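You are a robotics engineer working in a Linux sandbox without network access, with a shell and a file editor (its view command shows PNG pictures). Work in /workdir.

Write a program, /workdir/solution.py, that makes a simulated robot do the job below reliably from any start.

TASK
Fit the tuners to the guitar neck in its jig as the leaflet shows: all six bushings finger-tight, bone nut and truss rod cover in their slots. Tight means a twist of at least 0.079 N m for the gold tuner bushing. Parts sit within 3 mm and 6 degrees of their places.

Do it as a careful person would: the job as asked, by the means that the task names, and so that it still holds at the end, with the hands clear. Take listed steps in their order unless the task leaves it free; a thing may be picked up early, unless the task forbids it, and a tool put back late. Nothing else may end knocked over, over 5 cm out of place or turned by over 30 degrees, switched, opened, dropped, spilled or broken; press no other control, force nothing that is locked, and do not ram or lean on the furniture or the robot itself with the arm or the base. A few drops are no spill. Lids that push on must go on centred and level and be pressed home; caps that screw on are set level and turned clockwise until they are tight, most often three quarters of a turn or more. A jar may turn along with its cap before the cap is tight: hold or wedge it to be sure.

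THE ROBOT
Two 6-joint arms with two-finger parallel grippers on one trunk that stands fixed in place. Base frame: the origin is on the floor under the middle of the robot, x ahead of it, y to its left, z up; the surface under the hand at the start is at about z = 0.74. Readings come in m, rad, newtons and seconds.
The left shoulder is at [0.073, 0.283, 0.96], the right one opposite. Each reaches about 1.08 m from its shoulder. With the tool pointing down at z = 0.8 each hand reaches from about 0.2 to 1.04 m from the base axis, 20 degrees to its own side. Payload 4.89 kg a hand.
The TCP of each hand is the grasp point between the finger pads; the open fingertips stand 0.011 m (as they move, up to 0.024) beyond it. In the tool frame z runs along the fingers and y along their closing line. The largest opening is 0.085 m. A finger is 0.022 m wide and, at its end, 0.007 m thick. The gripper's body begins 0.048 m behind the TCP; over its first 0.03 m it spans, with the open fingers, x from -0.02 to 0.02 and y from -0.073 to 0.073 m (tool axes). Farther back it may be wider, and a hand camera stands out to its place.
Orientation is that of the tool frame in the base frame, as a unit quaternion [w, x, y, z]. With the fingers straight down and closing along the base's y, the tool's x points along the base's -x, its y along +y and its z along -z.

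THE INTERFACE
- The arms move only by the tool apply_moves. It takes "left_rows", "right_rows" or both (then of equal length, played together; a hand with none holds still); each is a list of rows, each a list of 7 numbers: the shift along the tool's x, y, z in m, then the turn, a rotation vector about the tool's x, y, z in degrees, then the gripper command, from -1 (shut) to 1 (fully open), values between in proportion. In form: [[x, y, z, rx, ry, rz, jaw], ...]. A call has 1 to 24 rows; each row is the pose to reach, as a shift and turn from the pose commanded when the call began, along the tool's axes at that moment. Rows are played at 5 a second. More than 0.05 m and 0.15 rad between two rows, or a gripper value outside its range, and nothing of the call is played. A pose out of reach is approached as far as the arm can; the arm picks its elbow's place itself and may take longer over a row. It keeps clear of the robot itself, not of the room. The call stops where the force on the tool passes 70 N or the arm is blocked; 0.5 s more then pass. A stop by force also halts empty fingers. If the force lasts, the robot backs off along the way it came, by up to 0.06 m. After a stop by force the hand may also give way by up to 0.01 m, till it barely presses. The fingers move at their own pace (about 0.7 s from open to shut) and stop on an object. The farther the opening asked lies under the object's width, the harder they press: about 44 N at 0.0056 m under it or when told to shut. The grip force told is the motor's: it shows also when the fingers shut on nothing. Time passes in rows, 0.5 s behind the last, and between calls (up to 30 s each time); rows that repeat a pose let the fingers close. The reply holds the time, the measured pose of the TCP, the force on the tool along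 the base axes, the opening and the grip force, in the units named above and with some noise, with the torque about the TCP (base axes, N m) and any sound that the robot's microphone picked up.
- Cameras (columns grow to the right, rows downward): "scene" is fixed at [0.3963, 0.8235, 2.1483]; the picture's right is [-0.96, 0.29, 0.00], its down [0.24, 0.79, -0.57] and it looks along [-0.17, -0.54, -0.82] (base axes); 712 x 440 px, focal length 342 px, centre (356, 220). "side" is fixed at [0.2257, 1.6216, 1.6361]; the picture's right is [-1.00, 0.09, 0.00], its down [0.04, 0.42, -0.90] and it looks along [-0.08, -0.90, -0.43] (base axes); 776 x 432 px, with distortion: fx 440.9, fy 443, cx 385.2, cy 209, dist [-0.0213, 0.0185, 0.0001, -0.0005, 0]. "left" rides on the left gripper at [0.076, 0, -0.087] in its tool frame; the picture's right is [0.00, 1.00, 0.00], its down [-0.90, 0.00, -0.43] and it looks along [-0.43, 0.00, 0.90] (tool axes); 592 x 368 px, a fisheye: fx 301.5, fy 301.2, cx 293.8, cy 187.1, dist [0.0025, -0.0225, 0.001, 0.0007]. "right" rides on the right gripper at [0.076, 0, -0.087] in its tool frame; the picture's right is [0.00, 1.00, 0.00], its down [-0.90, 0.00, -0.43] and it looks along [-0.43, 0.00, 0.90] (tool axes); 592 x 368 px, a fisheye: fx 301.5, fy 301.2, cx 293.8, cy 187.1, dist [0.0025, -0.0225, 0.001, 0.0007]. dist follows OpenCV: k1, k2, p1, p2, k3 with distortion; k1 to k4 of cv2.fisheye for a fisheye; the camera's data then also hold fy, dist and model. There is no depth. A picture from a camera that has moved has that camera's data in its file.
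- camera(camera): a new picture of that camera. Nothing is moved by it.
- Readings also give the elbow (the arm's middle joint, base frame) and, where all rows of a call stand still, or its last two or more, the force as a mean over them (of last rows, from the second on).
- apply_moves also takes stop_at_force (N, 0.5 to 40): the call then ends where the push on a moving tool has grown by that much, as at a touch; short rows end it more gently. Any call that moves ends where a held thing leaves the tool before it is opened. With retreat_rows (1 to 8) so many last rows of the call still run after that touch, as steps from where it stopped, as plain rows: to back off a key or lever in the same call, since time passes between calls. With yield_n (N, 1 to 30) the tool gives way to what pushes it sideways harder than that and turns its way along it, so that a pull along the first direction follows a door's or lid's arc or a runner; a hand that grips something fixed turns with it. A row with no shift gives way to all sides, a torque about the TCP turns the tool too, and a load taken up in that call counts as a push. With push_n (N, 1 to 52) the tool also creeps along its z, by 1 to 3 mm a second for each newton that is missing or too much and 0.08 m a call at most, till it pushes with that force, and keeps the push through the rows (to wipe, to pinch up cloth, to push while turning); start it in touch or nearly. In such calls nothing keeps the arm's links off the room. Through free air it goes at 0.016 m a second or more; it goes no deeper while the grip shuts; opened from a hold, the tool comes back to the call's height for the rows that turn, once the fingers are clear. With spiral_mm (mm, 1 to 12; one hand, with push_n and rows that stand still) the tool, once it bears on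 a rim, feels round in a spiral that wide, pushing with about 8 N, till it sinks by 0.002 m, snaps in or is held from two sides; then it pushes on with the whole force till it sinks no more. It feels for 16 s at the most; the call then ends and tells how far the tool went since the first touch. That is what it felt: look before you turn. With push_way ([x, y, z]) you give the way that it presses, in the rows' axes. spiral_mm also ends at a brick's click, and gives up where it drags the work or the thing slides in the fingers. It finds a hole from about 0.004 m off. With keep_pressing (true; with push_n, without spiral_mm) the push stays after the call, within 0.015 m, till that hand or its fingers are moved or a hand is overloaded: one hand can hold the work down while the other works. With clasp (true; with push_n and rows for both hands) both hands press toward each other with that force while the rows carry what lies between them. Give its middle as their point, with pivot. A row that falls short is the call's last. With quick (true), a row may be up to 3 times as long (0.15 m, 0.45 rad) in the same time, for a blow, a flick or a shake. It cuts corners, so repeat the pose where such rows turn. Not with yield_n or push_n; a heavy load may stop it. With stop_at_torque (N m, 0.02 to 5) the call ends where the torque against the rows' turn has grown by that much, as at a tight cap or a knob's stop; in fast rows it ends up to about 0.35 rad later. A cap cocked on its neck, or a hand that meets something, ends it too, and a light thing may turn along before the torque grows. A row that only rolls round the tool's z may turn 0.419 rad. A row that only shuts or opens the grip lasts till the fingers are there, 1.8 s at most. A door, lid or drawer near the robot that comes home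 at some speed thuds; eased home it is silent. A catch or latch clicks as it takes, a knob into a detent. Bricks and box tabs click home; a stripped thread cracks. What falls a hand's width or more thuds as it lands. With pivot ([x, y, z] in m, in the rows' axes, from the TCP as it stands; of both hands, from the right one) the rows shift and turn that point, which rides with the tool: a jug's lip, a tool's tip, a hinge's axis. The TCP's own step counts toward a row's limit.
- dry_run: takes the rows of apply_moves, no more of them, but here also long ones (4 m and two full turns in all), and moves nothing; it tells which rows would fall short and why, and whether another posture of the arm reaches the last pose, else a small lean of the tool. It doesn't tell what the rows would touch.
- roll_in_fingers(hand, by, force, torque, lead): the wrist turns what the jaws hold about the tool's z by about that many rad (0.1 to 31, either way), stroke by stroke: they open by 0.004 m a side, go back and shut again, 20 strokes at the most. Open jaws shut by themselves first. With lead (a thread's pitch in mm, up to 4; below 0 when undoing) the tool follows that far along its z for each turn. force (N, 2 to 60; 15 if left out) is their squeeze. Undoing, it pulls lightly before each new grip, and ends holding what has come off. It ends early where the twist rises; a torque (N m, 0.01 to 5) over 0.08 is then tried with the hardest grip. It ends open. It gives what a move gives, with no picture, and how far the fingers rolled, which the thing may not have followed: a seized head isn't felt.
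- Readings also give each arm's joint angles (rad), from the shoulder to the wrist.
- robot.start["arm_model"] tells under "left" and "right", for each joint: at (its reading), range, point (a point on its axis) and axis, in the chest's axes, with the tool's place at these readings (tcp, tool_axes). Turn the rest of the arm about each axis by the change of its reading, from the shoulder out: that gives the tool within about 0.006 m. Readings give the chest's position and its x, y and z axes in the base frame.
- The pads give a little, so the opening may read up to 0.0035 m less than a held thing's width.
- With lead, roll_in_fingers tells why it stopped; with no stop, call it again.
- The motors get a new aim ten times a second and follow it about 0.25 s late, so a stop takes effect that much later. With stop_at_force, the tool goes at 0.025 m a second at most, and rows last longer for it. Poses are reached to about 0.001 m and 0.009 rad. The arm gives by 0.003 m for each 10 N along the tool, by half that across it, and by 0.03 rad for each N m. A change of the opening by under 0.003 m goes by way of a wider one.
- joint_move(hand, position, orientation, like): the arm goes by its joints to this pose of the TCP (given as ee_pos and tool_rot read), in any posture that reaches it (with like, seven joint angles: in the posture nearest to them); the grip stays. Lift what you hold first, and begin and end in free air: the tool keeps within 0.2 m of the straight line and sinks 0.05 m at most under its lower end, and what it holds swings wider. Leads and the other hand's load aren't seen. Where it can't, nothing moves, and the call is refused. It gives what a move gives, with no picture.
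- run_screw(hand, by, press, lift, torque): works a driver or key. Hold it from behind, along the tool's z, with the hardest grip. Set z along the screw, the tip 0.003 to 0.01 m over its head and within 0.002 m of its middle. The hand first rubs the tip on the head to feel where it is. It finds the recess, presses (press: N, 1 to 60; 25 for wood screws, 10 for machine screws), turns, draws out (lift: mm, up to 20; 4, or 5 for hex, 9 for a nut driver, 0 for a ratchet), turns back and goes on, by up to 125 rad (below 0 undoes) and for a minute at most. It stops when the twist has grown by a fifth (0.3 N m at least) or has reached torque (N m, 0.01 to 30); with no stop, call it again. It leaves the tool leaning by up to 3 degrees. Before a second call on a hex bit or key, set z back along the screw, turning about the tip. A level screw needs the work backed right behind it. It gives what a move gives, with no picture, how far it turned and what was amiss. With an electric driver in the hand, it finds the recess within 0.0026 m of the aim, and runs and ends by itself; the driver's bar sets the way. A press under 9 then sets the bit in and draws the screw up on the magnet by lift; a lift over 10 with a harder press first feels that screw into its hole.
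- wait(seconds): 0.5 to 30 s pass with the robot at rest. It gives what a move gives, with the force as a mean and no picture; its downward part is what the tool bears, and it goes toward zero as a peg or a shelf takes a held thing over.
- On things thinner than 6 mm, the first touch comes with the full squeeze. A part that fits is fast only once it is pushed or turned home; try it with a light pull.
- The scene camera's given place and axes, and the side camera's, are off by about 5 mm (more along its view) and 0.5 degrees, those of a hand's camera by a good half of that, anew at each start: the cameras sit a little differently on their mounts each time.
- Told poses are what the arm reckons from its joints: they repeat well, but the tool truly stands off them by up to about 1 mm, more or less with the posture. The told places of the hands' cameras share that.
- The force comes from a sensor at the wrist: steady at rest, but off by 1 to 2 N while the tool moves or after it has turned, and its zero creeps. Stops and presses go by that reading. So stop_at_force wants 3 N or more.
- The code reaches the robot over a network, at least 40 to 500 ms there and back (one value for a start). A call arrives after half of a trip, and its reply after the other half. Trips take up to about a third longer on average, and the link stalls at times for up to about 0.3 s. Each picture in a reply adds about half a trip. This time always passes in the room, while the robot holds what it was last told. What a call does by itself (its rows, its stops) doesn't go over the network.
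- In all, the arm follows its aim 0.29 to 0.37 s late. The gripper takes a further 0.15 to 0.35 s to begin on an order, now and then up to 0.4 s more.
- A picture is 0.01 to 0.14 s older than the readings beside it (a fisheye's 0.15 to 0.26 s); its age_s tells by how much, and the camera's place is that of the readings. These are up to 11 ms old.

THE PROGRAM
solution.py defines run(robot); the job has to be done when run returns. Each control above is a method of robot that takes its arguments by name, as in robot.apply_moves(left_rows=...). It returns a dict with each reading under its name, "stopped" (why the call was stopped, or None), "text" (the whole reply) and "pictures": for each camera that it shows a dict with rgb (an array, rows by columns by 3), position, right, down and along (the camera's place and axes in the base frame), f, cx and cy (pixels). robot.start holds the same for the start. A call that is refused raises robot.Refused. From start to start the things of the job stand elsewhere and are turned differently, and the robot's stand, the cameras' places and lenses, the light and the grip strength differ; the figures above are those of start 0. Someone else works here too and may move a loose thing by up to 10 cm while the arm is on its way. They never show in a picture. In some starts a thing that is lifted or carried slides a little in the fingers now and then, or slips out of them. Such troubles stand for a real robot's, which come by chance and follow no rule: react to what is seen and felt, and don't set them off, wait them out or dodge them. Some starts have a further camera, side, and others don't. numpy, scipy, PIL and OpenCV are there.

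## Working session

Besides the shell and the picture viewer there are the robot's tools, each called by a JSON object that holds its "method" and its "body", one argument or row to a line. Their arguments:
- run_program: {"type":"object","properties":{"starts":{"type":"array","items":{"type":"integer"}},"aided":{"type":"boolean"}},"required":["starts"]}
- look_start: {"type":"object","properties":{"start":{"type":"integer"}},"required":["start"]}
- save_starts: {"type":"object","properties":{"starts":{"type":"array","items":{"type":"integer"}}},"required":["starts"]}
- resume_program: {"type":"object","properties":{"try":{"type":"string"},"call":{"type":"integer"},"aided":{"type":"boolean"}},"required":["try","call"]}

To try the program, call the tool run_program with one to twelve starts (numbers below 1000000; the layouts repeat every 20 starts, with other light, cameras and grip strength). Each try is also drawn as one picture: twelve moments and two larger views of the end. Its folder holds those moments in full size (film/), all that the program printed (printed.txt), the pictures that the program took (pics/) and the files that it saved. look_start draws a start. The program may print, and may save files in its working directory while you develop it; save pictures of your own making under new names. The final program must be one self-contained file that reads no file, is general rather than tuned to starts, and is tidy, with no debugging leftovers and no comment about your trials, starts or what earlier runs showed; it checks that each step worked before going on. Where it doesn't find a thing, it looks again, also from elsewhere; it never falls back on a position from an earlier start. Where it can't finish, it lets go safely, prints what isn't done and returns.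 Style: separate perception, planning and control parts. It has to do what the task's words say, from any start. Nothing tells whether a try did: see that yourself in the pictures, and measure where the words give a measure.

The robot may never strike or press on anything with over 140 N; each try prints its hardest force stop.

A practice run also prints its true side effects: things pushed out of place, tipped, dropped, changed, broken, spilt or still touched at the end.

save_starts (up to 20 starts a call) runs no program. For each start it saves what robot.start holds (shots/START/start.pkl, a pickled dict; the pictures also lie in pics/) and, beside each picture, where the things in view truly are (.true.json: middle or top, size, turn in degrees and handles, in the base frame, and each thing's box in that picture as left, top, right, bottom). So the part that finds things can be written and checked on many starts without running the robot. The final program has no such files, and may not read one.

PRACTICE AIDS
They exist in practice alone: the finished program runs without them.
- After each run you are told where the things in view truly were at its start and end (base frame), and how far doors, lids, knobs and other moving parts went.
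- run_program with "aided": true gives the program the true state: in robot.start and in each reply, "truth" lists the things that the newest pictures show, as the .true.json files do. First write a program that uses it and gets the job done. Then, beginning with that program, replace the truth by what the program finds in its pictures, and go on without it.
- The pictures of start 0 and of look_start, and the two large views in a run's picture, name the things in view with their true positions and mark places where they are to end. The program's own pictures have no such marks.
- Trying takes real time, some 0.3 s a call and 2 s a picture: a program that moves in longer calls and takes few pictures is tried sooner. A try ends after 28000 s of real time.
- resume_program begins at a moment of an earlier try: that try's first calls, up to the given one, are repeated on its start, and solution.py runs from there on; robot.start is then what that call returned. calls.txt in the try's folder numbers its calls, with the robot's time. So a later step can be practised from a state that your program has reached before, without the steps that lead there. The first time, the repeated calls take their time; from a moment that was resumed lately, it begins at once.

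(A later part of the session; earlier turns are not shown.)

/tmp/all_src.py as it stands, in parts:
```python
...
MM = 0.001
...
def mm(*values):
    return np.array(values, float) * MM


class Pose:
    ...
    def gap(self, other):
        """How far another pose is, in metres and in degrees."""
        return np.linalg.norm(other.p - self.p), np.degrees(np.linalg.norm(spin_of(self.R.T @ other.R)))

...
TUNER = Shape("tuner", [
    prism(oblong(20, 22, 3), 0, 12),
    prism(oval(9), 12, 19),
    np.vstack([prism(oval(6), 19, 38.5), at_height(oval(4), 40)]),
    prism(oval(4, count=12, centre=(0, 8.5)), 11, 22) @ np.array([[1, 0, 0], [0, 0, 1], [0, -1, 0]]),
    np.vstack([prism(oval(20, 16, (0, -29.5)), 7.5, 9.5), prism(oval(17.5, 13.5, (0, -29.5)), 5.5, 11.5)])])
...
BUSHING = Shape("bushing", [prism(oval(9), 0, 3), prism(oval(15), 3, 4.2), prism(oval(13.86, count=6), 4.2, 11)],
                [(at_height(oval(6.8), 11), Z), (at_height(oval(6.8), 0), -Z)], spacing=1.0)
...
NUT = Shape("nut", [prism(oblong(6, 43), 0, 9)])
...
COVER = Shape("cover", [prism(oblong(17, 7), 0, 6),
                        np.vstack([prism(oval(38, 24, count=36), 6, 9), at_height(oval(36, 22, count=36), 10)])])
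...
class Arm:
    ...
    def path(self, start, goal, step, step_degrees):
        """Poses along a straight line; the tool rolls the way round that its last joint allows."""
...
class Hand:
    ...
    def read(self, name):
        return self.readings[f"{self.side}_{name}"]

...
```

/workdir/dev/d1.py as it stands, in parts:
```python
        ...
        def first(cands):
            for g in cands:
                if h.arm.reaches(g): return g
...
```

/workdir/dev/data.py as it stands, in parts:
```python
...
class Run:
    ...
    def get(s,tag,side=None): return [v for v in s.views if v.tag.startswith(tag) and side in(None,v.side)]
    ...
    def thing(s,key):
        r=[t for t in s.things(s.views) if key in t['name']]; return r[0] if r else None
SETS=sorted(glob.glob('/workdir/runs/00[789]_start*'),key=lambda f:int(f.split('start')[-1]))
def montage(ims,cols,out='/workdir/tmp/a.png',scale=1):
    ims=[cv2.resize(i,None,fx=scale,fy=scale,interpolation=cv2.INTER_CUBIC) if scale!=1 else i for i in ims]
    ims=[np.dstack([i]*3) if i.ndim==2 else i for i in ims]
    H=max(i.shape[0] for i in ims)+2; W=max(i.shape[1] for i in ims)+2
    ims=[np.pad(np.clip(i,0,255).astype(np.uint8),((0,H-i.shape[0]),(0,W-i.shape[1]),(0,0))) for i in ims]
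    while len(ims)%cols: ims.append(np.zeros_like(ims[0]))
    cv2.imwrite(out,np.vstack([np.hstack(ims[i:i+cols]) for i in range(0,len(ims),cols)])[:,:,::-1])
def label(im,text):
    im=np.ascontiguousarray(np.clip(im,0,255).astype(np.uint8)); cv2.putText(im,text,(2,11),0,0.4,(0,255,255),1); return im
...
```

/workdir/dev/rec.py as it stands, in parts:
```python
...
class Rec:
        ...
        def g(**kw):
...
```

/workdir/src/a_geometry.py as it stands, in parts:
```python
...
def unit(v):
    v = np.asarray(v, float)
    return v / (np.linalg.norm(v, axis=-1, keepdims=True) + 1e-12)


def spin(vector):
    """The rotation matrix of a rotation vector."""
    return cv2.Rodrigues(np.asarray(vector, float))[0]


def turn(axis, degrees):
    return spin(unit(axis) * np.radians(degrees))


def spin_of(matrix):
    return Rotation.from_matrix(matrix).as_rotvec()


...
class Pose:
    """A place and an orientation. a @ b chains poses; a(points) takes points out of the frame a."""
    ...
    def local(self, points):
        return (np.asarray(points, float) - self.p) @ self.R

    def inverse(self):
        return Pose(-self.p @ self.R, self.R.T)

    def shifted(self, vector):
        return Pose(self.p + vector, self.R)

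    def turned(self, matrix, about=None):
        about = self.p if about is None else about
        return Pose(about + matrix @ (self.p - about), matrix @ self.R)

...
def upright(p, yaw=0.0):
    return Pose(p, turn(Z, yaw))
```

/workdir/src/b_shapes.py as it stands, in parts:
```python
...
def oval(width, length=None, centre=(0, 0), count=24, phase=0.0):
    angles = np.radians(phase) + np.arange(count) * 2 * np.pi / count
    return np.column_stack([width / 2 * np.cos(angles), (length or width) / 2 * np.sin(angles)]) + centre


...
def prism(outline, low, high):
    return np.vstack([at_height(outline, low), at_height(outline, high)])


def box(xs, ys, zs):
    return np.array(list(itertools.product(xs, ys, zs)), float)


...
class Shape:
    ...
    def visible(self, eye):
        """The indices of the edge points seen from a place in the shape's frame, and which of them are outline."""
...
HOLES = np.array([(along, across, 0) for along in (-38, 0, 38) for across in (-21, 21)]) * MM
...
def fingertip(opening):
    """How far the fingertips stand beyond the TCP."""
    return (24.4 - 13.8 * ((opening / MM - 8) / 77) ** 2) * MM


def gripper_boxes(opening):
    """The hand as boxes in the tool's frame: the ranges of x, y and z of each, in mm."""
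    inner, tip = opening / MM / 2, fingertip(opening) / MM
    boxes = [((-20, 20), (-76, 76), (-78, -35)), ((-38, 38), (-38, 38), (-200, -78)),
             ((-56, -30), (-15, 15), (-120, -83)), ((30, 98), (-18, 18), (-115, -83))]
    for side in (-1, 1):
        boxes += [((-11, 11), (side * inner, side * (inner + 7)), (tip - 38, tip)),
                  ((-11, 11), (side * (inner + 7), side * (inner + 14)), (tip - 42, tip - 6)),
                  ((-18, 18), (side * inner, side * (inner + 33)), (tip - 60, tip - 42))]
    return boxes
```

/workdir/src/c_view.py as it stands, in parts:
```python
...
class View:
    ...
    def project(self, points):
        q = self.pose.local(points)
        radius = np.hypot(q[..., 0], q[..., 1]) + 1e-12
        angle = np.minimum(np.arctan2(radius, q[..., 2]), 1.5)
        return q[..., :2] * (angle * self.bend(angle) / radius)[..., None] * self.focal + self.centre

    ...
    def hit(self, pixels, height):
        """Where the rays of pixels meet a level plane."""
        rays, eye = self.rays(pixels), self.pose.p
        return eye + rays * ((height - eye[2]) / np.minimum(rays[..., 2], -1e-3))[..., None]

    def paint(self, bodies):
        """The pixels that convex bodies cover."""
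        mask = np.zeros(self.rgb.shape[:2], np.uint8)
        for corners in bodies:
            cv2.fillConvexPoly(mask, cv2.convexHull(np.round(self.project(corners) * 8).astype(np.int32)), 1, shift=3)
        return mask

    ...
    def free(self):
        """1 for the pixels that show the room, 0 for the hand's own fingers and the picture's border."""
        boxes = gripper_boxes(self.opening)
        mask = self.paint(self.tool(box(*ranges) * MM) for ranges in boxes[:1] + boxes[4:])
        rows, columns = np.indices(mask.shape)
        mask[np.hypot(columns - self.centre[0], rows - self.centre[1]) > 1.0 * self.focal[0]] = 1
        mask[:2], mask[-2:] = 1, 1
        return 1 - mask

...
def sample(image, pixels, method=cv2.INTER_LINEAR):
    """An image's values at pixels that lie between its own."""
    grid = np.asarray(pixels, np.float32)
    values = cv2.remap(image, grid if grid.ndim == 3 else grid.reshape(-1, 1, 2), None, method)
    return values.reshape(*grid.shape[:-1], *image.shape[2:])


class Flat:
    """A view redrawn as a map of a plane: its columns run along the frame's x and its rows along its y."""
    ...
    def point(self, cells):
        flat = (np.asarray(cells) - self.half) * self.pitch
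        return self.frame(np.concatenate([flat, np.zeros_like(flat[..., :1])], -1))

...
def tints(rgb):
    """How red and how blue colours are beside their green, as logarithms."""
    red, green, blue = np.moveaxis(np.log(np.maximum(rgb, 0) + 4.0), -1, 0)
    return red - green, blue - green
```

View /workdir/tmp/a.png

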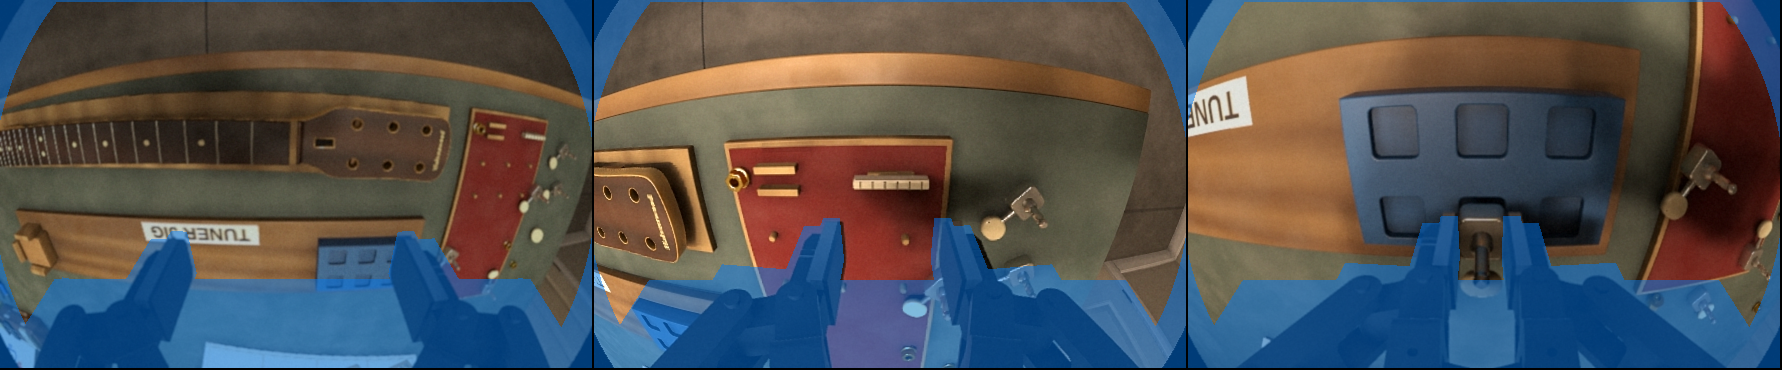

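```bash
cd /workdir && python - <<'E'
s=open('src/b_shapes.py').read()
i=s.index('def gripper_boxes')
s=s[:i]+'''def hand_bodies(opening):
    """The hand as convex bodies in the tool's frame, in mm: the fingers and the palm, and what lies behind them."""
    inner, tip = opening / MM / 2, fingertip(opening) / MM
    front = [box((-20, 20), (-45, 45), (-80, -52))]
    for side in (-1, 1):
        link = np.vstack([box((-18, 18), (inner + 6, inner + 33), (tip - 44,)),
                          box((-20, 20), (12, 64 + inner / 4), (-52, -75))])
        pad = box((-11, 11), (inner, inner + 7), (tip - 38, tip))
        backing = box((-11, 11), (inner + 7, inner + 14), (tip - 46, tip - 6))
        front += [body * (1, side, 1) for body in (pad, backing, link)]
    return front, [prism(oval(80, count=12), -200, -95), box((-56, -20), (-15, 15), (-120, -83)),
                   box((20, 98), (-18, 18), (-115, -83))]
'''
open('src/b_shapes.py','w').write(s)
s=open('src/c_view.py').read()
s=s.replace('''        boxes = gripper_boxes(self.opening)
        mask = self.paint(self.tool(box(*ranges) * MM) for ranges in boxes[:1] + boxes[4:])
''','''        mask = self.paint(self.tool(body * MM) for body in hand_bodies(self.opening)[0])
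''')
open('src/c_view.py','w').write(s)
E
cat > src/d1_fit.py <<'E'


# ---- Fitting a shape to the edges in pictures

def trace(view, shape, pose):
    """The edge points of a shape that a view shows: their places, pixels, normals, and lengths in pixels."""
    chosen, outline = shape.visible(pose.local(view.pose.p))
    points, steps = pose(shape.points[chosen]), shape.steps[chosen] @ pose.R.T
    pixels, ahead = view.project(np.stack([points, points + steps]))
    lengths = np.linalg.norm(ahead - pixels, axis=1) * np.where(outline, 1.0, 0.7)
    normals = unit((ahead - pixels) @ [[0, 1], [-1, 0]])
    shown = sample(view.free, pixels, cv2.INTER_NEAREST) > 0
    return points[shown], pixels[shown], normals[shown], lengths[shown]


def belief(contrast):
    """From 0 to 1: how sure an edge of that contrast is."""
    return contrast ** 2 / (contrast ** 2 + 0.03 ** 2)


def agreement(view, shape, pose):
    """The mean belief in a shape's edges in a view, and their whole length in pixels."""
    _, pixels, normals, lengths = trace(view, shape, pose)
    if len(pixels) < 8:
        return 0.0, 0.0
    offsets = np.array([-0.5, 0, 0.5])[:, None, None]
    contrast = view.contrast(pixels + offsets * normals, normals[None]).max(0)
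    return float(np.average(belief(contrast), weights=lengths)), float(lengths.sum())


def evidence(views, shape, pose):
    """Grows with each edge of the shape that the views show, and falls with each that they do not."""
    return sum((mean - 0.3) * length for mean, length in (agreement(view, shape, pose) for view in views))


def refine(views, shape, pose, reaches=(3, 2, 1.5, 1.5), give=(5, 5, 5, 15, 15, 15), axes=np.eye(3), about=None):
    """Draws a pose onto the edges near it. give: its leeway along and about the given axes, in mm and degrees."""
    scale = np.concatenate([np.array(give[:3]) * MM, np.radians(give[3:])])
    about = shape.middle if about is None else about
    moved = np.zeros(6)
    for reach in reaches:
        offsets = np.linspace(-reach, reach, 13)
        slopes, misses, weights = [], [], []
        for view in views:
            points, pixels, normals, lengths = trace(view, shape, pose)
            if len(points) < 8:
                continue
            contrast = view.contrast(pixels + offsets[:, None, None] * normals, normals[None])
            pull = (contrast * np.exp(-(offsets / reach) ** 2 / 2)[:, None]) ** 4 + 1e-16
            nudged = view.project(points + 0.1 * MM * axes.T[:, None])
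            shifts = np.sum((nudged - pixels) * normals, -1).T / (0.1 * MM)
            slopes.append(np.hstack([shifts, np.cross((points - pose(about)) @ axes, shifts)]) * scale)
            misses.append(offsets @ pull / pull.sum(0))
            weights.append(lengths * belief(contrast.max(0)) / 3)
        if not slopes:
            break
        slopes, misses, weights = np.vstack(slopes), np.concatenate(misses), np.concatenate(weights)
        step, trust = np.zeros(6), weights
        for _ in range(3):
            step = np.linalg.solve(slopes.T * trust @ slopes + np.eye(6), slopes.T * trust @ misses - moved)
            trust = weights / (1 + ((misses - slopes @ step) / (0.4 * reach)) ** 2)
        moved += step
        pose = pose.turned(spin(axes @ (step * scale)[3:]), pose(about)).shifted(axes @ (step * scale)[:3])
    return pose


def search(view, shape, turns, place, radius, keep=6):
    """Slides the shape, in each of the given turns, over the picture round a place; returns its best poses."""
    centre, eye = view.project(place), view.pose.p
    scale = view.focal[0] / np.linalg.norm(place - eye)
    stride = 2 if shape.radius * scale > 25 else 1
    span = int(radius * scale / stride) + 1
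    half = span * stride + int(shape.radius * scale * 1.5) + 4
    patch = np.dstack(np.indices((2 * half + 1,) * 2)[::-1]) - half + centre
    angles = np.arange(8) * np.pi / 8
    maps = np.array([cv2.GaussianBlur(belief(view.contrast(patch, np.array([np.cos(a), np.sin(a)], np.float32))),
                                      (0, 0), 0.7 * stride) for a in angles])
    maps = np.where(sample(view.free, patch, cv2.INTER_NEAREST), maps - 0.2, 0).astype(np.float32)
    windows = np.lib.stride_tricks.sliding_window_view(maps, (2 * span * stride + 1,) * 2, axis=(1, 2))
    found = []
    for matrix in turns:
        pose = Pose(place - matrix @ shape.middle, matrix)
        _, pixels, normals, lengths = trace(view, shape, pose)
        if len(pixels) < 8:
            continue
        picks = np.searchsorted(np.cumsum(lengths), (np.arange(70) + 0.5) / 70 * lengths.sum())
        columns, rows = np.clip(np.round(pixels[picks] - centre).astype(int) + half - span * stride,
                                0, windows.shape[1] - 1).T
        bins = np.round(np.arctan2(normals[picks, 1], normals[picks, 0]) / np.pi * 8).astype(int) % 8
        scores = windows[bins, rows, columns, ::stride, ::stride].mean(0) * lengths.sum()
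        row, column = np.unravel_index(scores.argmax(), scores.shape)
        spot = view.hit(centre + (np.array([column, row]) - span) * stride, place[2])
        found.append((scores.max(), pose.shifted(spot - place)))
    best = []
    for _, pose in sorted(found, key=lambda entry: -entry[0]):
        if len(best) < keep and not any(alike(shape, pose, other, 3 * MM, 17) for other in best):
            best.append(pose)
    return best


def alike(shape, first, second, distance, degrees):
    return (np.linalg.norm(first(shape.middle) - second(shape.middle)) < distance
            and first.gap(second)[1] < degrees)
E
cat > src/d2_bench.py <<'E'


# ---- The large things on the bench

def largest_patch(views, frame, size, test):
    """The places on a plane of the largest patch whose tints pass a test in most of the views that show it."""
    flats = [Flat(view, frame, size, 2 * MM) for view in views]
    votes = sum(flat.free * np.where(test(*tints(flat.rgb)), 1.0, -0.9) for flat in flats)
    mask = cv2.morphologyEx((votes > 0).astype(np.uint8), cv2.MORPH_OPEN, np.ones((5, 5), np.uint8))
    count, labels, stats, _ = cv2.connectedComponentsWithStats(mask)
    if count < 2:
        return np.zeros((0, 3))
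    return flats[0].point(np.argwhere(labels == 1 + stats[1:, cv2.CC_STAT_AREA].argmax())[:, ::-1])


def rectangle(points):
    """The pose of the smallest level rectangle round points, with its x along the longer sides, and its measures."""
    centre, sides, yaw = cv2.minAreaRect((points[:, :2] / MM).astype(np.float32))
    return upright([*mm(*centre), points[0, 2]], yaw + 90 * (sides[0] < sides[1])), mm(max(sides), min(sides))


def ring_map(flat):
    """High where the map shows the bright ring of a tuner hole."""
    half = int(8.5 * MM / flat.pitch)
    radius = np.hypot(*np.mgrid[-half:half + 1, -half:half + 1]) * flat.pitch / MM
    bands = [np.exp(-0.5 * ((radius - middle) / 0.45) ** 2) for middle in (5.7, 7.1, 4.2)]
    kernel = sum(share * band / band.sum() for share, band in zip((1, -0.75, -0.25), bands))
    return cv2.filter2D(np.log(flat.rgb[..., :2].sum(2) + 20), -1, kernel.astype(np.float32)) * flat.free


def find_headstock(views, around, size, turns):
    """Searches the views for the six rings, in a level area round a pose. Returns the headstock's pose or None."""
    flats = [Flat(view, around, size, 0.7 * MM) for view in views]
    rings = sum(cv2.dilate(np.clip(ring_map(flat), 0, 0.25), np.ones((4, 4), np.uint8)) for flat in flats)
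    rings = (rings / np.maximum(sum(flat.free * 1.0 for flat in flats), 1)).astype(np.float32)
    best = (0.0, None)
    for degrees in turns:
        shifts = np.round(HOLES @ turn(Z, degrees).T / flats[0].pitch).astype(int)
        score = np.sort([np.roll(rings, (-y, -x), (0, 1)) for x, y, _ in shifts], axis=0)[:4].mean(0)
        if score.max() > best[0]:
            cell = np.unravel_index(score.argmax(), score.shape)[::-1]
            best = (score.max(), Pose(flats[0].point(cell), around.R @ turn(Z, degrees)))
    DBG.append(best[0])
    return best[1] if best[0] > 0.03 else None


def ring_pixels(view, neck, reach):
    """For each hole's ring that a view shows within reach of its expected place: its number and its pixel."""
    flat = Flat(view, neck, (0.096 + 2 * reach, 0.062 + 2 * reach), 0.25 * MM)
    rings, span, found = ring_map(flat), int(reach / flat.pitch), []
    for number, (column, row) in enumerate(np.round(flat.cell(neck(HOLES))).astype(int)):
        window = rings[row - span:row + span + 1, column - span:column + span + 1]
        down, right = np.unravel_index(window.argmax(), window.shape)
        row, column = row - span + down, column - span + right
        if window.max() > 0.1 and max(abs(down - span), abs(right - span)) < span:
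            near = rings[row - 1:row + 2, column - 1:column + 2]
            fine = [(line[2] - line[0]) / (2 * (2 * line[1] - line[0] - line[2]) + 1e-9) for line in (near[1], near[:, 1])]
            found.append((number, view.project(flat.point(np.add([column, row], fine)))))
    return found


def fit_headstock(views, neck, give=(9, 9, 9, 0, 0, 9), camera=None):
    """The neck's pose from its six rings; with a camera, that camera's place on its tool as well.

    give is the leeway along and about the neck's axes, in mm and degrees. Returns None if the rings do not agree.
    """
    scale = np.concatenate([mm(*give[:3]), np.radians(give[3:]), mm(4, 4, 4), np.radians([1, 1, 1])])
    mount, values = camera.mount if camera else None, np.zeros(12 if camera else 6)

    def apply(values):
        change = values * scale[:len(values)]
        if camera:
            camera.mount = mount @ Pose(change[6:9], spin(change[9:]))
        return neck @ Pose(change[:3], spin(change[3:6]))

    def misses(values):
        holes = apply(values)(HOLES)
        return np.concatenate([view.project(holes[number]) - pixel for view, number, pixel in seen] + [0.3 * values])

    for reach in mm(9, 4, 2):
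        seen = [(view, *ring) for view in views for ring in ring_pixels(view, apply(values), reach)]
        if len(seen) < 3.5 * len(views):
            break
        values = least_squares(misses, values, loss="soft_l1", f_scale=0.4).x
    else:
        DBG.append((len(seen),np.median(np.abs(misses(values)[:2 * len(seen)]))))
        if np.median(np.abs(misses(values)[:2 * len(seen)])) < 0.5:
            return apply(values)
    apply(0 * values)
    return None
DBG=[]
E
cat > /tmp/t.py <<'E'
exec(open('/workdir/dev/data.py').read())
for f in SETS:
    if os.path.exists(f+'/cal.pkl'): os.remove(f+'/cal.pkl')
    r=Run(f); t0=time.time(); sv=r.get('survey'); DBG.clear()
    area=Pose([0.68,0.05,0.773])
    b,sz=rectangle(largest_patch(sv,area,(0.7,0.8),lambda r,b:b-r>0.15))
    tr,tsz=rectangle(largest_patch(sv,Pose([0.68,0.1,0.75]),(0.8,0.8),lambda r,b:r>0.68))
    n=r.thing('maple'); a=np.radians(n['yaw']+180); tc=np.array(n['centre'][:2])+0.25*np.array([np.cos(a),np.sin(a)])
    neck=find_headstock(r.get('survey','right'),upright([b.p[0]-0.16,b.p[1],0.778],90),(0.45,0.3),range(-20,21,2))
    out=[]
    for h in('left','right'):
        m0=r.cams[h].mount
        k=fit_headstock(r.get('calib',h),neck,camera=r.cams[h]); out.append(k)
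    pickle.dump({h:(c.mount.p,c.mount.R) for h,c in r.cams.items()},open(f+'/cal.pkl','wb'))
    print(r.start,b.p[:2],sz*1000,tr.p[:2],tsz*1000,'coarse',(neck.p[:2]-tc)*1000,round(neck.yaw-n['yaw']-180),np.round(np.hstack(DBG),2),[((k.p-[*tc,0.778])*1000).round(1).tolist()+[round(k.yaw,2)] if k else None for k in out],round(time.time()-t0,1))
E
python /tmp/t.py
```

```text
20 [ 0.795 -0.007] [126.  86.] [0.748 0.188] [308. 136.] coarse [ 1.575 -0.148] 0 [ 0.11 30.    0.06 30.    0.12] [[1.0, 0.4, -0.5, 87.52], [1.5, 0.4, 0.0, 87.34]] 1.5
21 [0.701 0.043] [126.  82.] [0.652 0.24 ] [316. 144.] coarse [-0.4  0.2] 0 [ 0.1  30.    0.11 30.    0.14] [[0.3, -0.1, 0.4, 89.75], [-0.1, 0.3, -0.4, 90.03]] 1.3
22 [ 0.65  -0.058] [120.  76.] [0.602 0.134] [308. 136.] coarse [ 3.837 -2.862] -1 [ 0.13 30.    0.11 30.    0.08] [[1.2, -0.6, -0.0, 88.74], [2.0, -0.5, -0.3, 88.37]] 1.4
23 [0.798 0.038] [124.  76.] [0.751 0.232] [310. 136.] coarse [-1.225 -2.948] 0 [ 0.14 30.    0.12 30.    0.13] [[-0.6, -0.0, -0.1, 87.92], [-0.4, 0.2, 0.1, 88.18]] 1.4
24 [0.697 0.091] [122.  78.] [0.65  0.284] [304. 136.] coarse [ 1.463 -1.462] -1 [ 0.15 30.    0.13 30.    0.06] [[-0.0, -0.0, -0.6, 90.62], [-0.0, -0.4, -0.5, 90.76]] 1.5
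25 [ 0.695 -0.06 ] [136.  78.] [0.65  0.137] [312. 142.] coarse [-3.525  3.352] 0 [ 0.14 30.    0.13 30.    0.1 ] [[-1.9, 0.1, -0.5, 88.56], [-1.4, 0.3, -0.2, 87.86]] 1.3
26 [0.699 0.091] [122.  74.] [0.651 0.284] [306. 136.] coarse [ 1.2 -3.1] 0 [ 0.12 30.    0.16 30.    0.14] [[-0.6, 0.2, 0.4, 89.3], [-0.3, -0.0, -0.7, 89.41]] 1.3
27 [0.8   0.039] [118.  76.] [0.751 0.232] [306. 140.] coarse [ 2.225 -3.948] 0 [ 0.08 30.    0.12 30.    0.13] [[-1.2, -0.3, -0.7, 92.1], [-1.0, -0.3, -0.2, 92.06]] 1.4
28 [ 0.749 -0.108] [124.  82.] [0.699 0.086] [314. 136.] coarse [-2.8 -3.1] 0 [ 0.15 18.    0.03 30.    0.15] [[1.7, 0.1, 0.0, 89.83], [1.6, 0.3, -0.6, 89.07]] 1.3
29 [ 0.647 -0.054] [124.  78.] [0.598 0.139] [312. 138.] coarse [-1.463  1.838] -1 [ 0.14 30.    0.11 30.    0.13] [[1.3, 0.1, -0.4, 88.55], [1.3, 0.1, -0.1, 88.33]] 1.3
30 [ 0.642 -0.008] [116.  76.] [0.595 0.183] [306. 138.] coarse [-5.525 -1.848] 0 [ 0.14 30.    0.11 30.    0.14] [[1.0, 0.2, -0.5, 87.6], [0.5, -0.9, -0.8, 87.76]] 1.3
31 [0.697 0.041] [126.  78.] [0.65  0.236] [316.991 139.102] coarse [-2.7  0.5] 0 [ 0.13 30.    0.1  30.    0.11] [[-0.8, -0.0, 0.0, 90.21], [-1.0, 0.1, 0.2, 90.76]] 1.3
32 [ 0.798 -0.055] [126.  80.] [0.749 0.139] [310. 138.] coarse [1.175 1.352] 0 [ 0.14 24.    0.07 30.    0.1 ] [[1.1, 0.2, -0.2, 87.57], [0.1, 0.4, -0.4, 87.71]] 1.3
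33 [0.596 0.042] [120.  76.] [0.547 0.234] [306. 136.] coarse [-2.3 -2.3] 0 [ 0.18 30.    0.08 30.    0.17] [[0.2, 0.1, -0.1, 90.77], [-0.3, -0.0, 0.2, 90.61]] 1.4
34 [ 0.793 -0.058] [120.  78.] [0.745 0.133] [306. 134.] coarse [-5.137 -2.262] -1 [ 0.24 30.    0.13 30.    0.14] [[-0.6, 0.6, -0.6, 90.65], [0.5, 0.5, -0.4, 90.24]] 1.4
35 [ 0.746 -0.006] [124.  80.] [0.697 0.188] [306. 136.] coarse [ 1.116 -2.057] -1 [ 0.11 30.    0.1  30.    0.15] [[1.1, -0.2, -0.2, 86.59], [1.4, -0.2, -0.2, 86.09]] 1.3
36 [ 0.698 -0.01 ] [120.  76.] [0.65  0.183] [308. 138.] coarse [-2.063 -4.662] -1 [ 0.21 30.    0.09 30.    0.09] [[-1.0, -0.1, -0.2, 88.98], [-0.6, -0.2, 0.6, 88.87]] 1.4
37 [ 0.646 -0.057] [126.  80.] [0.599 0.135] [314. 138.] coarse [-2.089  0.951] -1 [ 0.15 30.    0.17 30.    0.14] [[1.0, -0.7, -0.1, 84.08], [1.3, -0.6, -0.3, 84.73]] 1.3
38 [ 0.647 -0.007] [122.  78.] [0.598 0.186] [308. 136.] coarse [-0.9 -1. ] 0 [ 0.22 30.    0.14 30.    0.11] [[0.7, 0.5, 0.1, 90.15], [0.0, 0.7, -0.2, 90.46]] 1.3
39 [0.698 0.043] [122.  80.] [0.646 0.235] [311.496 137.874] coarse [-0.037 -1.862] -1 [ 0.09 30.    0.06 30.    0.08] [[1.4, -0.1, -0.1, 90.07], [1.0, 0.7, 0.1, 91.28]] 1.3
```

```bash
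cd /workdir && sed -i 's/if len(seen) < 3.5 \* len(views):/if len(seen) < (15 if camera else 4):/' src/d2_bench.py && cat > /tmp/t.py <<'E'
exec(open('/workdir/dev/data.py').read())
for f in SETS:
    if os.path.exists(f+'/cal.pkl'): os.remove(f+'/cal.pkl')
    r=Run(f); t0=time.time(); sv=r.get('survey'); DBG.clear()
    n=r.thing('maple'); a=np.radians(n['yaw']+180); tc=np.array(n['centre'][:2])+0.25*np.array([np.cos(a),np.sin(a)])
    neck=upright([*tc,0.778],n['yaw']+180)
    out=[];ch=[]
    for h in('left','right'):
        m0=r.cams[h].mount
        vs=[v for v in r.views if v.side==h and np.linalg.norm(v.pose.p-neck.p)<0.36 and (v.tag[:3] in('cal','blo','sur'))]
        k=fit_headstock(vs,neck,camera=r.cams[h]); out.append(k); d=m0.inverse()@r.cams[h].mount; ch.append(np.r_[d.p*1000,np.degrees(spin_of(d.R))].round(1))
    pickle.dump({h:(c.mount.p,c.mount.R) for h,c in r.cams.items()},open(f+'/cal.pkl','wb'))
    print(r.start,np.round(np.hstack(DBG),2),[((k.p-[*tc,0.778])*1000).round(1).tolist()+[round(k.yaw,2)] if k else None for k in out],*ch)
E
python /tmp/t.py
```

```text
20 [36.    0.09 45.    0.15] [[1.0, 0.5, -0.6, 87.7], [1.5, 0.5, 0.0, 87.61]] [-2.2  1.   6.9 -0.1 -0.1 -0.2] [ 0.1 -1.   2.1 -0.1  0.1  0.1]
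21 [36.    0.1  44.    0.13] [[0.3, -0.1, 0.4, 89.89], [-0.1, 0.3, -0.4, 89.93]] [ 0.8 -3.4 -1.2  0.3 -0.  -0.1] [ 1.4 -1.7 10.6 -0.   0.1 -0.1]
22 [36.    0.1  44.    0.11] [[1.2, -0.6, -0.1, 88.58], [2.0, -0.5, -0.2, 88.54]] [ 4.2 -1.1 -4.5  0.1 -0.1 -0.3] [ 2.3 -2.5 -1.  -0.2 -0.   0.1]
23 [36.   0.1 48.   0.1] [[-0.6, -0.1, -0.1, 88.01], [-0.4, 0.2, 0.1, 88.03]] [ 2.6  0.3  2.3  0.2 -0.  -0.1] [ 2.4  1.4 -4.   0.   0.  -0.1]
24 [35.    0.11 44.    0.08] [[-0.0, 0.0, -0.6, 90.79], [-0.0, -0.4, -0.5, 90.84]] [ 2.7 -0.3  2.2 -0.2  0.1 -0.2] [-0.2 -2.2 -4.2 -0.2  0.2  0. ]
25 [36.    0.17 48.    0.17] [[-1.9, 0.0, -0.5, 88.2], [-1.5, 0.3, -0.2, 88.36]] [ 1.4  0.2 11.7 -0.1 -0.3 -0. ] [-2.2  1.2 -0.1 -0.2 -0.2 -0.2]
26 [36.    0.13 46.    0.13] [[-0.6, 0.2, 0.4, 89.87], [-0.4, 0.0, -0.7, 89.96]] [ 1.7  0.3  1.5  0.1 -0.1  0.1] [ 1.5 -2.3  0.2 -0.2  0.3 -0.2]
27 [36.    0.11 41.    0.1 ] [[-1.2, -0.4, -0.8, 92.09], [-1.0, -0.2, -0.2, 92.22]] [ 1.3 -1.6  0.  -0.2 -0.1  0.3] [ 2.1 -2.3 -7.9 -0.2  0.4  0.1]
28 [24.    0.06 40.    0.11] [[1.8, 0.1, 0.0, 89.64], [1.6, 0.4, -0.6, 89.47]] [ 1.4 -2.2 -4.6 -0.1  0.1 -0.1] [ 2.   0.6  5.8 -0.3  0.2  0. ]
29 [36.    0.09 47.    0.15] [[1.3, 0.1, -0.4, 88.62], [1.3, 0.2, -0.2, 88.58]] [ 1.   0.   0.7  0.  -0.  -0. ] [-0.8  0.9  1.9 -0.2 -0.2  0.3]
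30 [35.    0.12 45.    0.1 ] [[1.0, 0.2, -0.5, 87.84], [0.6, -0.8, -0.9, 87.93]] [ 1.7  0.8 -5.2 -0.4  0.1 -0.1] [ 0.8  5.7 -2.8 -0.   0.2  0. ]
31 [36.    0.08 44.    0.12] [[-0.8, -0.1, 0.0, 90.21], [-1.0, 0.0, 0.1, 90.16]] [-0.   0.4  5.   0.4  0.1 -0.1] [ 0.3  0.4 -0.2 -0.3 -0.3  0.3]
32 [24.    0.07 48.    0.09] [[1.1, 0.2, -0.2, 87.57], [0.1, 0.4, -0.3, 87.77]] [-0.4 -1.1  4.9 -0.3 -0.1 -0.1] [-0.7 -1.7  1.6  0.  -0.  -0. ]
33 [36.    0.12 48.    0.09] [[0.2, -0.1, -0.2, 90.02], [-0.3, -0.1, 0.1, 89.91]] [ 1.7  1.  -0.9 -0.3  0.2 -0.3] [-0.4  0.9 -2.  -0.3  0.5 -0.1]
34 [30.    0.13 48.    0.12] [[-0.6, 0.6, -0.6, 90.65], [0.5, 0.5, -0.4, 90.78]] [ 2.5  0.6 -1.7 -0.4  0.3  0.3] [ 1.8  4.3  1.1 -0.2  0.1 -0. ]
35 [34.    0.11 43.    0.13] [[1.1, -0.3, -0.3, 86.55], [1.4, -0.1, -0.2, 86.49]] [-1.4  1.6 -0.7 -0.4  0.3 -0.4] [ 1.6 -1.2  4.2  0.  -0.1 -0.1]
36 [36.    0.08 48.    0.1 ] [[-1.0, -0.1, -0.1, 89.15], [-0.7, -0.1, 0.6, 89.24]] [ 2.  -0.5  0.7  0.   0.1 -0.1] [ 2.1  0.6 -1.1 -0.2  0.4  0.1]
37 [35.    0.13 44.    0.14] [[1.0, -0.6, -0.1, 84.53], [1.3, -0.7, -0.3, 84.63]] [ 1.7 -1.   1.3 -0.   0.3  0.1] [-2.2  1.7  2.  -0.2  0.   0.1]
38 [36.    0.13 48.    0.12] [[0.7, 0.4, 0.1, 90.15], [0.0, 0.6, -0.2, 90.06]] [ 1.4  1.6  1.4  0.   0.1 -0.1] [ 1.  -0.3  0.8 -0.2  0.   0.1]
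39 [36.    0.09 41.    0.09] [[1.4, -0.1, -0.1, 90.45], [1.0, 0.6, 0.1, 90.61]] [ 0.4 -2.1  1.4  0.1 -0.2  0.2] [ 1.  -0.4 -1.8 -0.3  0.1  0. ]
```

```bash
cd /workdir && sed -i 's/mm(4, 4, 4), np.radians(\[1, 1, 1\])/mm(3, 3, 8), np.radians([0.5, 0.5, 0.5])/' src/d2_bench.py && cat > src/d3_parts.py <<'E'


# ---- The loose parts

def resting_turns(shape):
    """The orientations in which a part may come to rest, coarsely spaced."""
    def round_z(leans, step, span=360):
        return [turn(Z, yaw) @ lean for lean in leans for yaw in np.arange(0, span, step)]

    if shape is TUNER:
        leans = [turn(X, 0), turn(X, 20), turn(X, -20), turn(Y, 20), turn(Y, -20), turn(Y, 90), turn(Y, -90), turn(X, -90)]
        return round_z(leans, 10)
    if shape is BUSHING:
        leans = [turn(Y, tilt) @ turn(Z, roll) for tilt in (47, 90, 102) for roll in (0, 30)]
        return round_z([turn(Y, 0), turn(Y, 180)], 10, 60) + round_z(leans, 15)
    if shape is COVER:
        return round_z([turn(X, 0), turn(X, 180)], 10, 180) + round_z([turn(X, 35)], 10)
    return round_z([turn(X, 0), turn(Y, 90)], 6, 180)


def deepen(views, shape, pose, span=12 * MM):
    """Slides a pose along the first view's line of sight to where the last view agrees with it best."""
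    ray = unit(pose(shape.middle) - views[0].pose.p)
    _, pixels, normals, lengths = trace(views[-1], shape, pose)
    if len(pixels) < 8:
        return pose
    depths = np.linspace(-span, span, 33)
    shifts = views[-1].project(pose(shape.middle) + depths[:, None] * ray) - views[-1].project(pose(shape.middle))
    scores = belief(views[-1].contrast(pixels + shifts[:, None], normals[None])) @ lengths
    return pose.shifted(ray * depths[scores.argmax()])
E
cat >> dev/data.py <<'E'
def overlay(v,shape,pose,r=None,scale=3,text='',extra=()):
    c=v.project(pose(shape.middle)); r=r or int(shape.radius*v.focal[0]/np.linalg.norm(pose.p-v.pose.p)*1.25)+3
    u=np.clip(np.round(c).astype(int),0,[591,367]); im=np.pad(v.rgb,((r,r),(r,r),(0,0)))[u[1]:u[1]+2*r,u[0]:u[0]+2*r]
    im=cv2.resize(im,None,fx=scale,fy=scale,interpolation=cv2.INTER_CUBIC); im=np.ascontiguousarray((255*(im/255.)**0.8).astype(np.uint8))
    for (sh,po),col in zip([(shape,pose),*extra],[(0,255,255),(255,0,255),(0,255,0)]*9):
        _,px,_,_=trace(v,sh,po)
        for q in (px-u+r+0.5)*scale-0.5:
            x,y=np.round(q).astype(int)
            if 0<=x<im.shape[1] and 0<=y<im.shape[0]: im[y,x]=col
    return label(im,text)
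SH={'tuner':TUNER,'bushing':BUSHING,'nut':NUT,'cover':COVER}
def pairs(r):
    for a,b in zip(r.views,r.views[1:]):
        if a.tag.startswith('top') and b.tag.startswith('pre'):
            _,k,x,y=a.tag.split(); c=np.array([float(x),float(y)])
            ts=[t for t in b.truth if t['name'].endswith(k) and np.linalg.norm(t['centre'][:2]-c)<0.004]
            if ts: yield k,ts[0],a,b
def yawerr(k,pose,t):
    if k=='tuner': return (pose.yaw-t['yaw']+180)%360-180
    p=60 if k=='bushing' else 180
    return (pose.yaw-t['yaw']+p/2)%p-p/2
E
cat > /tmp/t2.py <<'E'
exec(open('/workdir/dev/data.py').read())
kind=sys.argv[1]; rng=np.random.default_rng(0); ims=[]; rows=[]; t0=time.time()
for f in SETS[int(sys.argv[2])::int(sys.argv[3])]:
    r=Run(f)
    for k,t,a,b in pairs(r):
        if k!=kind: continue
        sh=SH[k]; place=np.array(t['centre'])+rng.normal(0,0.003,3)
        hs=search(a,sh,resting_turns(sh),place,15*MM,8)
        hs=[refine([a],sh,h,(3,2),(5,5,2,8,8,15)) for h in hs]
        hs=[refine([a,b],sh,deepen([a,b],sh,h)) for h in hs]
        ev=[evidence([a,b],sh,h) for h in hs]; p=hs[int(np.argmax(ev))]
        e=(p(sh.middle)-t['centre'])*1000; ye=yawerr(k,p,t); ag=[agreement(v,sh,p)[0] for v in(a,b)]
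        other=max([x for x,h in zip(ev,hs) if abs(h.tilt-p.tilt)>25]+[0])
        bad=np.linalg.norm(e)>2.5 or abs(p.tilt-t['tilt'])>5 or (t['tilt']<30 and abs(ye)>5)
        rows.append([*e,ye if t['tilt']<30 else 0,p.tilt-t['tilt'],*ag,max(ev),other,bad])
        if bad or len(rows)<3:
            txt=f"{r.start} t{t['tilt']} {p.tilt:.0f} y{ye:.0f}"; print(txt,e,np.round(ag,2),np.round(ev))
            ims+=[overlay(v,sh,p,scale=5 if k=='bushing' else 2,r=24 if k=='bushing' else 60,text=txt) for v in(a,b)]
rows=np.array(rows); g=rows[rows[:,-1]==0]; print(len(rows),'bad',rows[:,-1].sum(),'time',(time.time()-t0)/len(rows)); print(g.mean(0),g.std(0),g.min(0),g.max(0),sep='\n')
montage(ims[:48],8)
E
python /tmp/t2.py tuner 0 1
```

```text
20 t0 3 y-0 [-0.02  -0.388 -0.129] [0.88 0.8 ] [519. 425. 435. 425. 180. 169. 127. 395.]
20 t0 3 y-1 [-0.241 -0.215 -0.1  ] [0.86 0.82] [533. 453. 401. 449. 215. 297. 231. 152.]
20 t0 10 y-1 [-1.346 -1.195 -1.253] [0.82 0.81] [530. 532. 496. 529. 272. 226. 189. 190.]
22 t23 17 y7 [-2.742 -2.563  1.996] [0.65 0.67] [334. 318. 324. 215. 256. 146. 148. 102.]
23 t8 16 y-2 [-0.475 -0.054  0.278] [0.78 0.85] [484. 468. 414. 433. 174. 219. 180. 187.]
26 t90 10 y72 [ 17.944 -13.271  10.475] [0.74 0.77] [378. 263. 217. 383.  99. 350. 437. 167.]
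28 t0 12 y-2 [-0.803  1.7    0.115] [0.81 0.85] [504. 480. 508. 493. 263. 222. 247. 165.]
35 t0 9 y-1 [ 0.743  0.725 -0.469] [0.84 0.83] [528. 512. 512. 530. 301. 229. 261. 254.]
117 bad 6.0 time 0.5069778169322218
[ -0.142   0.012   0.337  -0.071   1.612   0.839   0.781 485.852  14.046   0.   ]
[ 0.536  0.536  0.674  0.66   1.16   0.053  0.052 54.918 37.268  0.   ]
[ -1.545  -1.239  -1.213  -1.837  -1.884   0.673   0.588 336.412   0.      0.   ]
[  1.408   1.272   1.868   1.693   4.087   0.916   0.869 591.65  199.895   0.   ]
```

View /workdir/tmp/a.png

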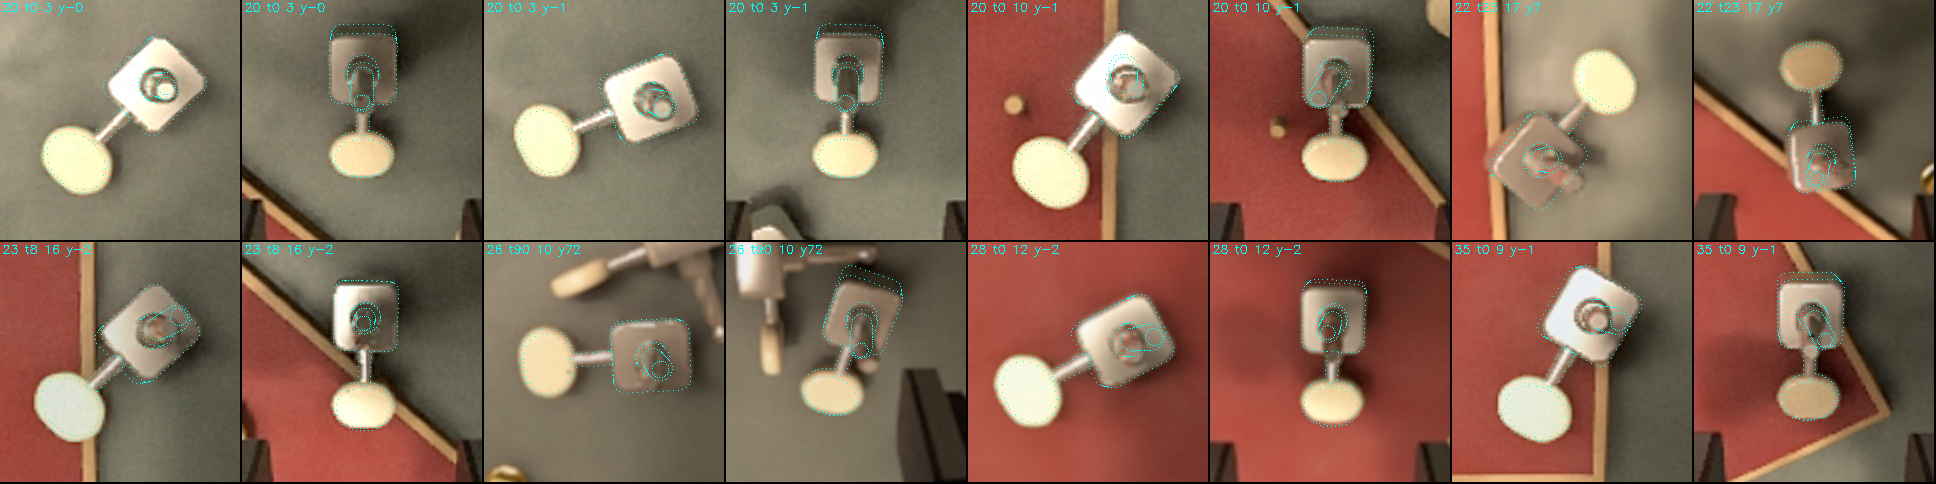

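```bash
cd /workdir && cat > /tmp/t.py <<'E'
exec(open('/workdir/dev/data.py').read())
acc={}
def add(key,v,frame,size,pitch=0.1*MM):
    im=Flat(v,frame,size,pitch).rgb; acc.setdefault(key,[]).append(im/im.mean()*100)
for f in SETS:
    r=Run(f)
    for k,t,a,b in pairs(r):
        sh=SH[k]
        if t['tilt']==0:
            R=turn(Z,t['yaw']); p=Pose(np.array(t['centre'])-R@sh.middle,R); p.p[2]=t['foot_top_z'][0]
            p=refine([a,b],sh,p,(4,3,2,1.5,1.5),(5,5,1,0.01,0.01,15))
            if k=='tuner':
                add('t10',a,p@Pose(mm(0,-13,10)),(0.03,0.056))
                if abs(p.local(a.pose.p)[0])<0.5: add('t40',a,p@Pose(mm(0,0,40)),(0.03,0.03))
            if k=='nut': add('n',a,p@Pose(mm(0,0,9)),(0.03,0.056)); add('nb',b,p@Pose(mm(0,0,9)),(0.03,0.056))
            if k=='cover': add('c',a,p@Pose(mm(0,0,9),turn(Z,90)),(0.03,0.056))
            if k=='bushing': add('b',a,p@Pose(mm(0,0,11)),(0.03,0.03))
        elif k=='tuner' and t['tilt']>80 and r.start!=26:
            hs=search(a,sh,resting_turns(sh),np.array(t['centre']),10*MM,1); p=refine([a,b],sh,deepen([a,b],sh,hs[0]),(4,3,2,1.5,1.5))
            add('side',a,p@Pose(mm(0,-13,20),np.array([[0,0,-1],[0,1,0],[1,0,0.]])),(0.05,0.056))
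ims=[]
for k,l in acc.items():
    im=np.ascontiguousarray(np.clip(np.mean(l,0),0,255).astype(np.uint8)); H,W=im.shape[:2]; o=im.copy()
    for d in range(-300,301,50):
        cv2.line(o,(W//2+d,0),(W//2+d,H),(0,255,255),1); cv2.line(o,(0,H//2+d),(W,H//2+d),(0,255,255),1)
    ims.append(label(cv2.addWeighted(im,0.8,o,0.2,0),f'{k} {len(l)}'))
ims=[np.pad(i,((0,561-i.shape[0]),(0,2),(0,0))) for i in ims]
cv2.imwrite('tmp/a.png',np.hstack(ims)[:,:,::-1]); print(list(acc))
E
python /tmp/t.py
```

```text
['b', 'n', 'nb', 't10', 't40', 'c', 'side']
```

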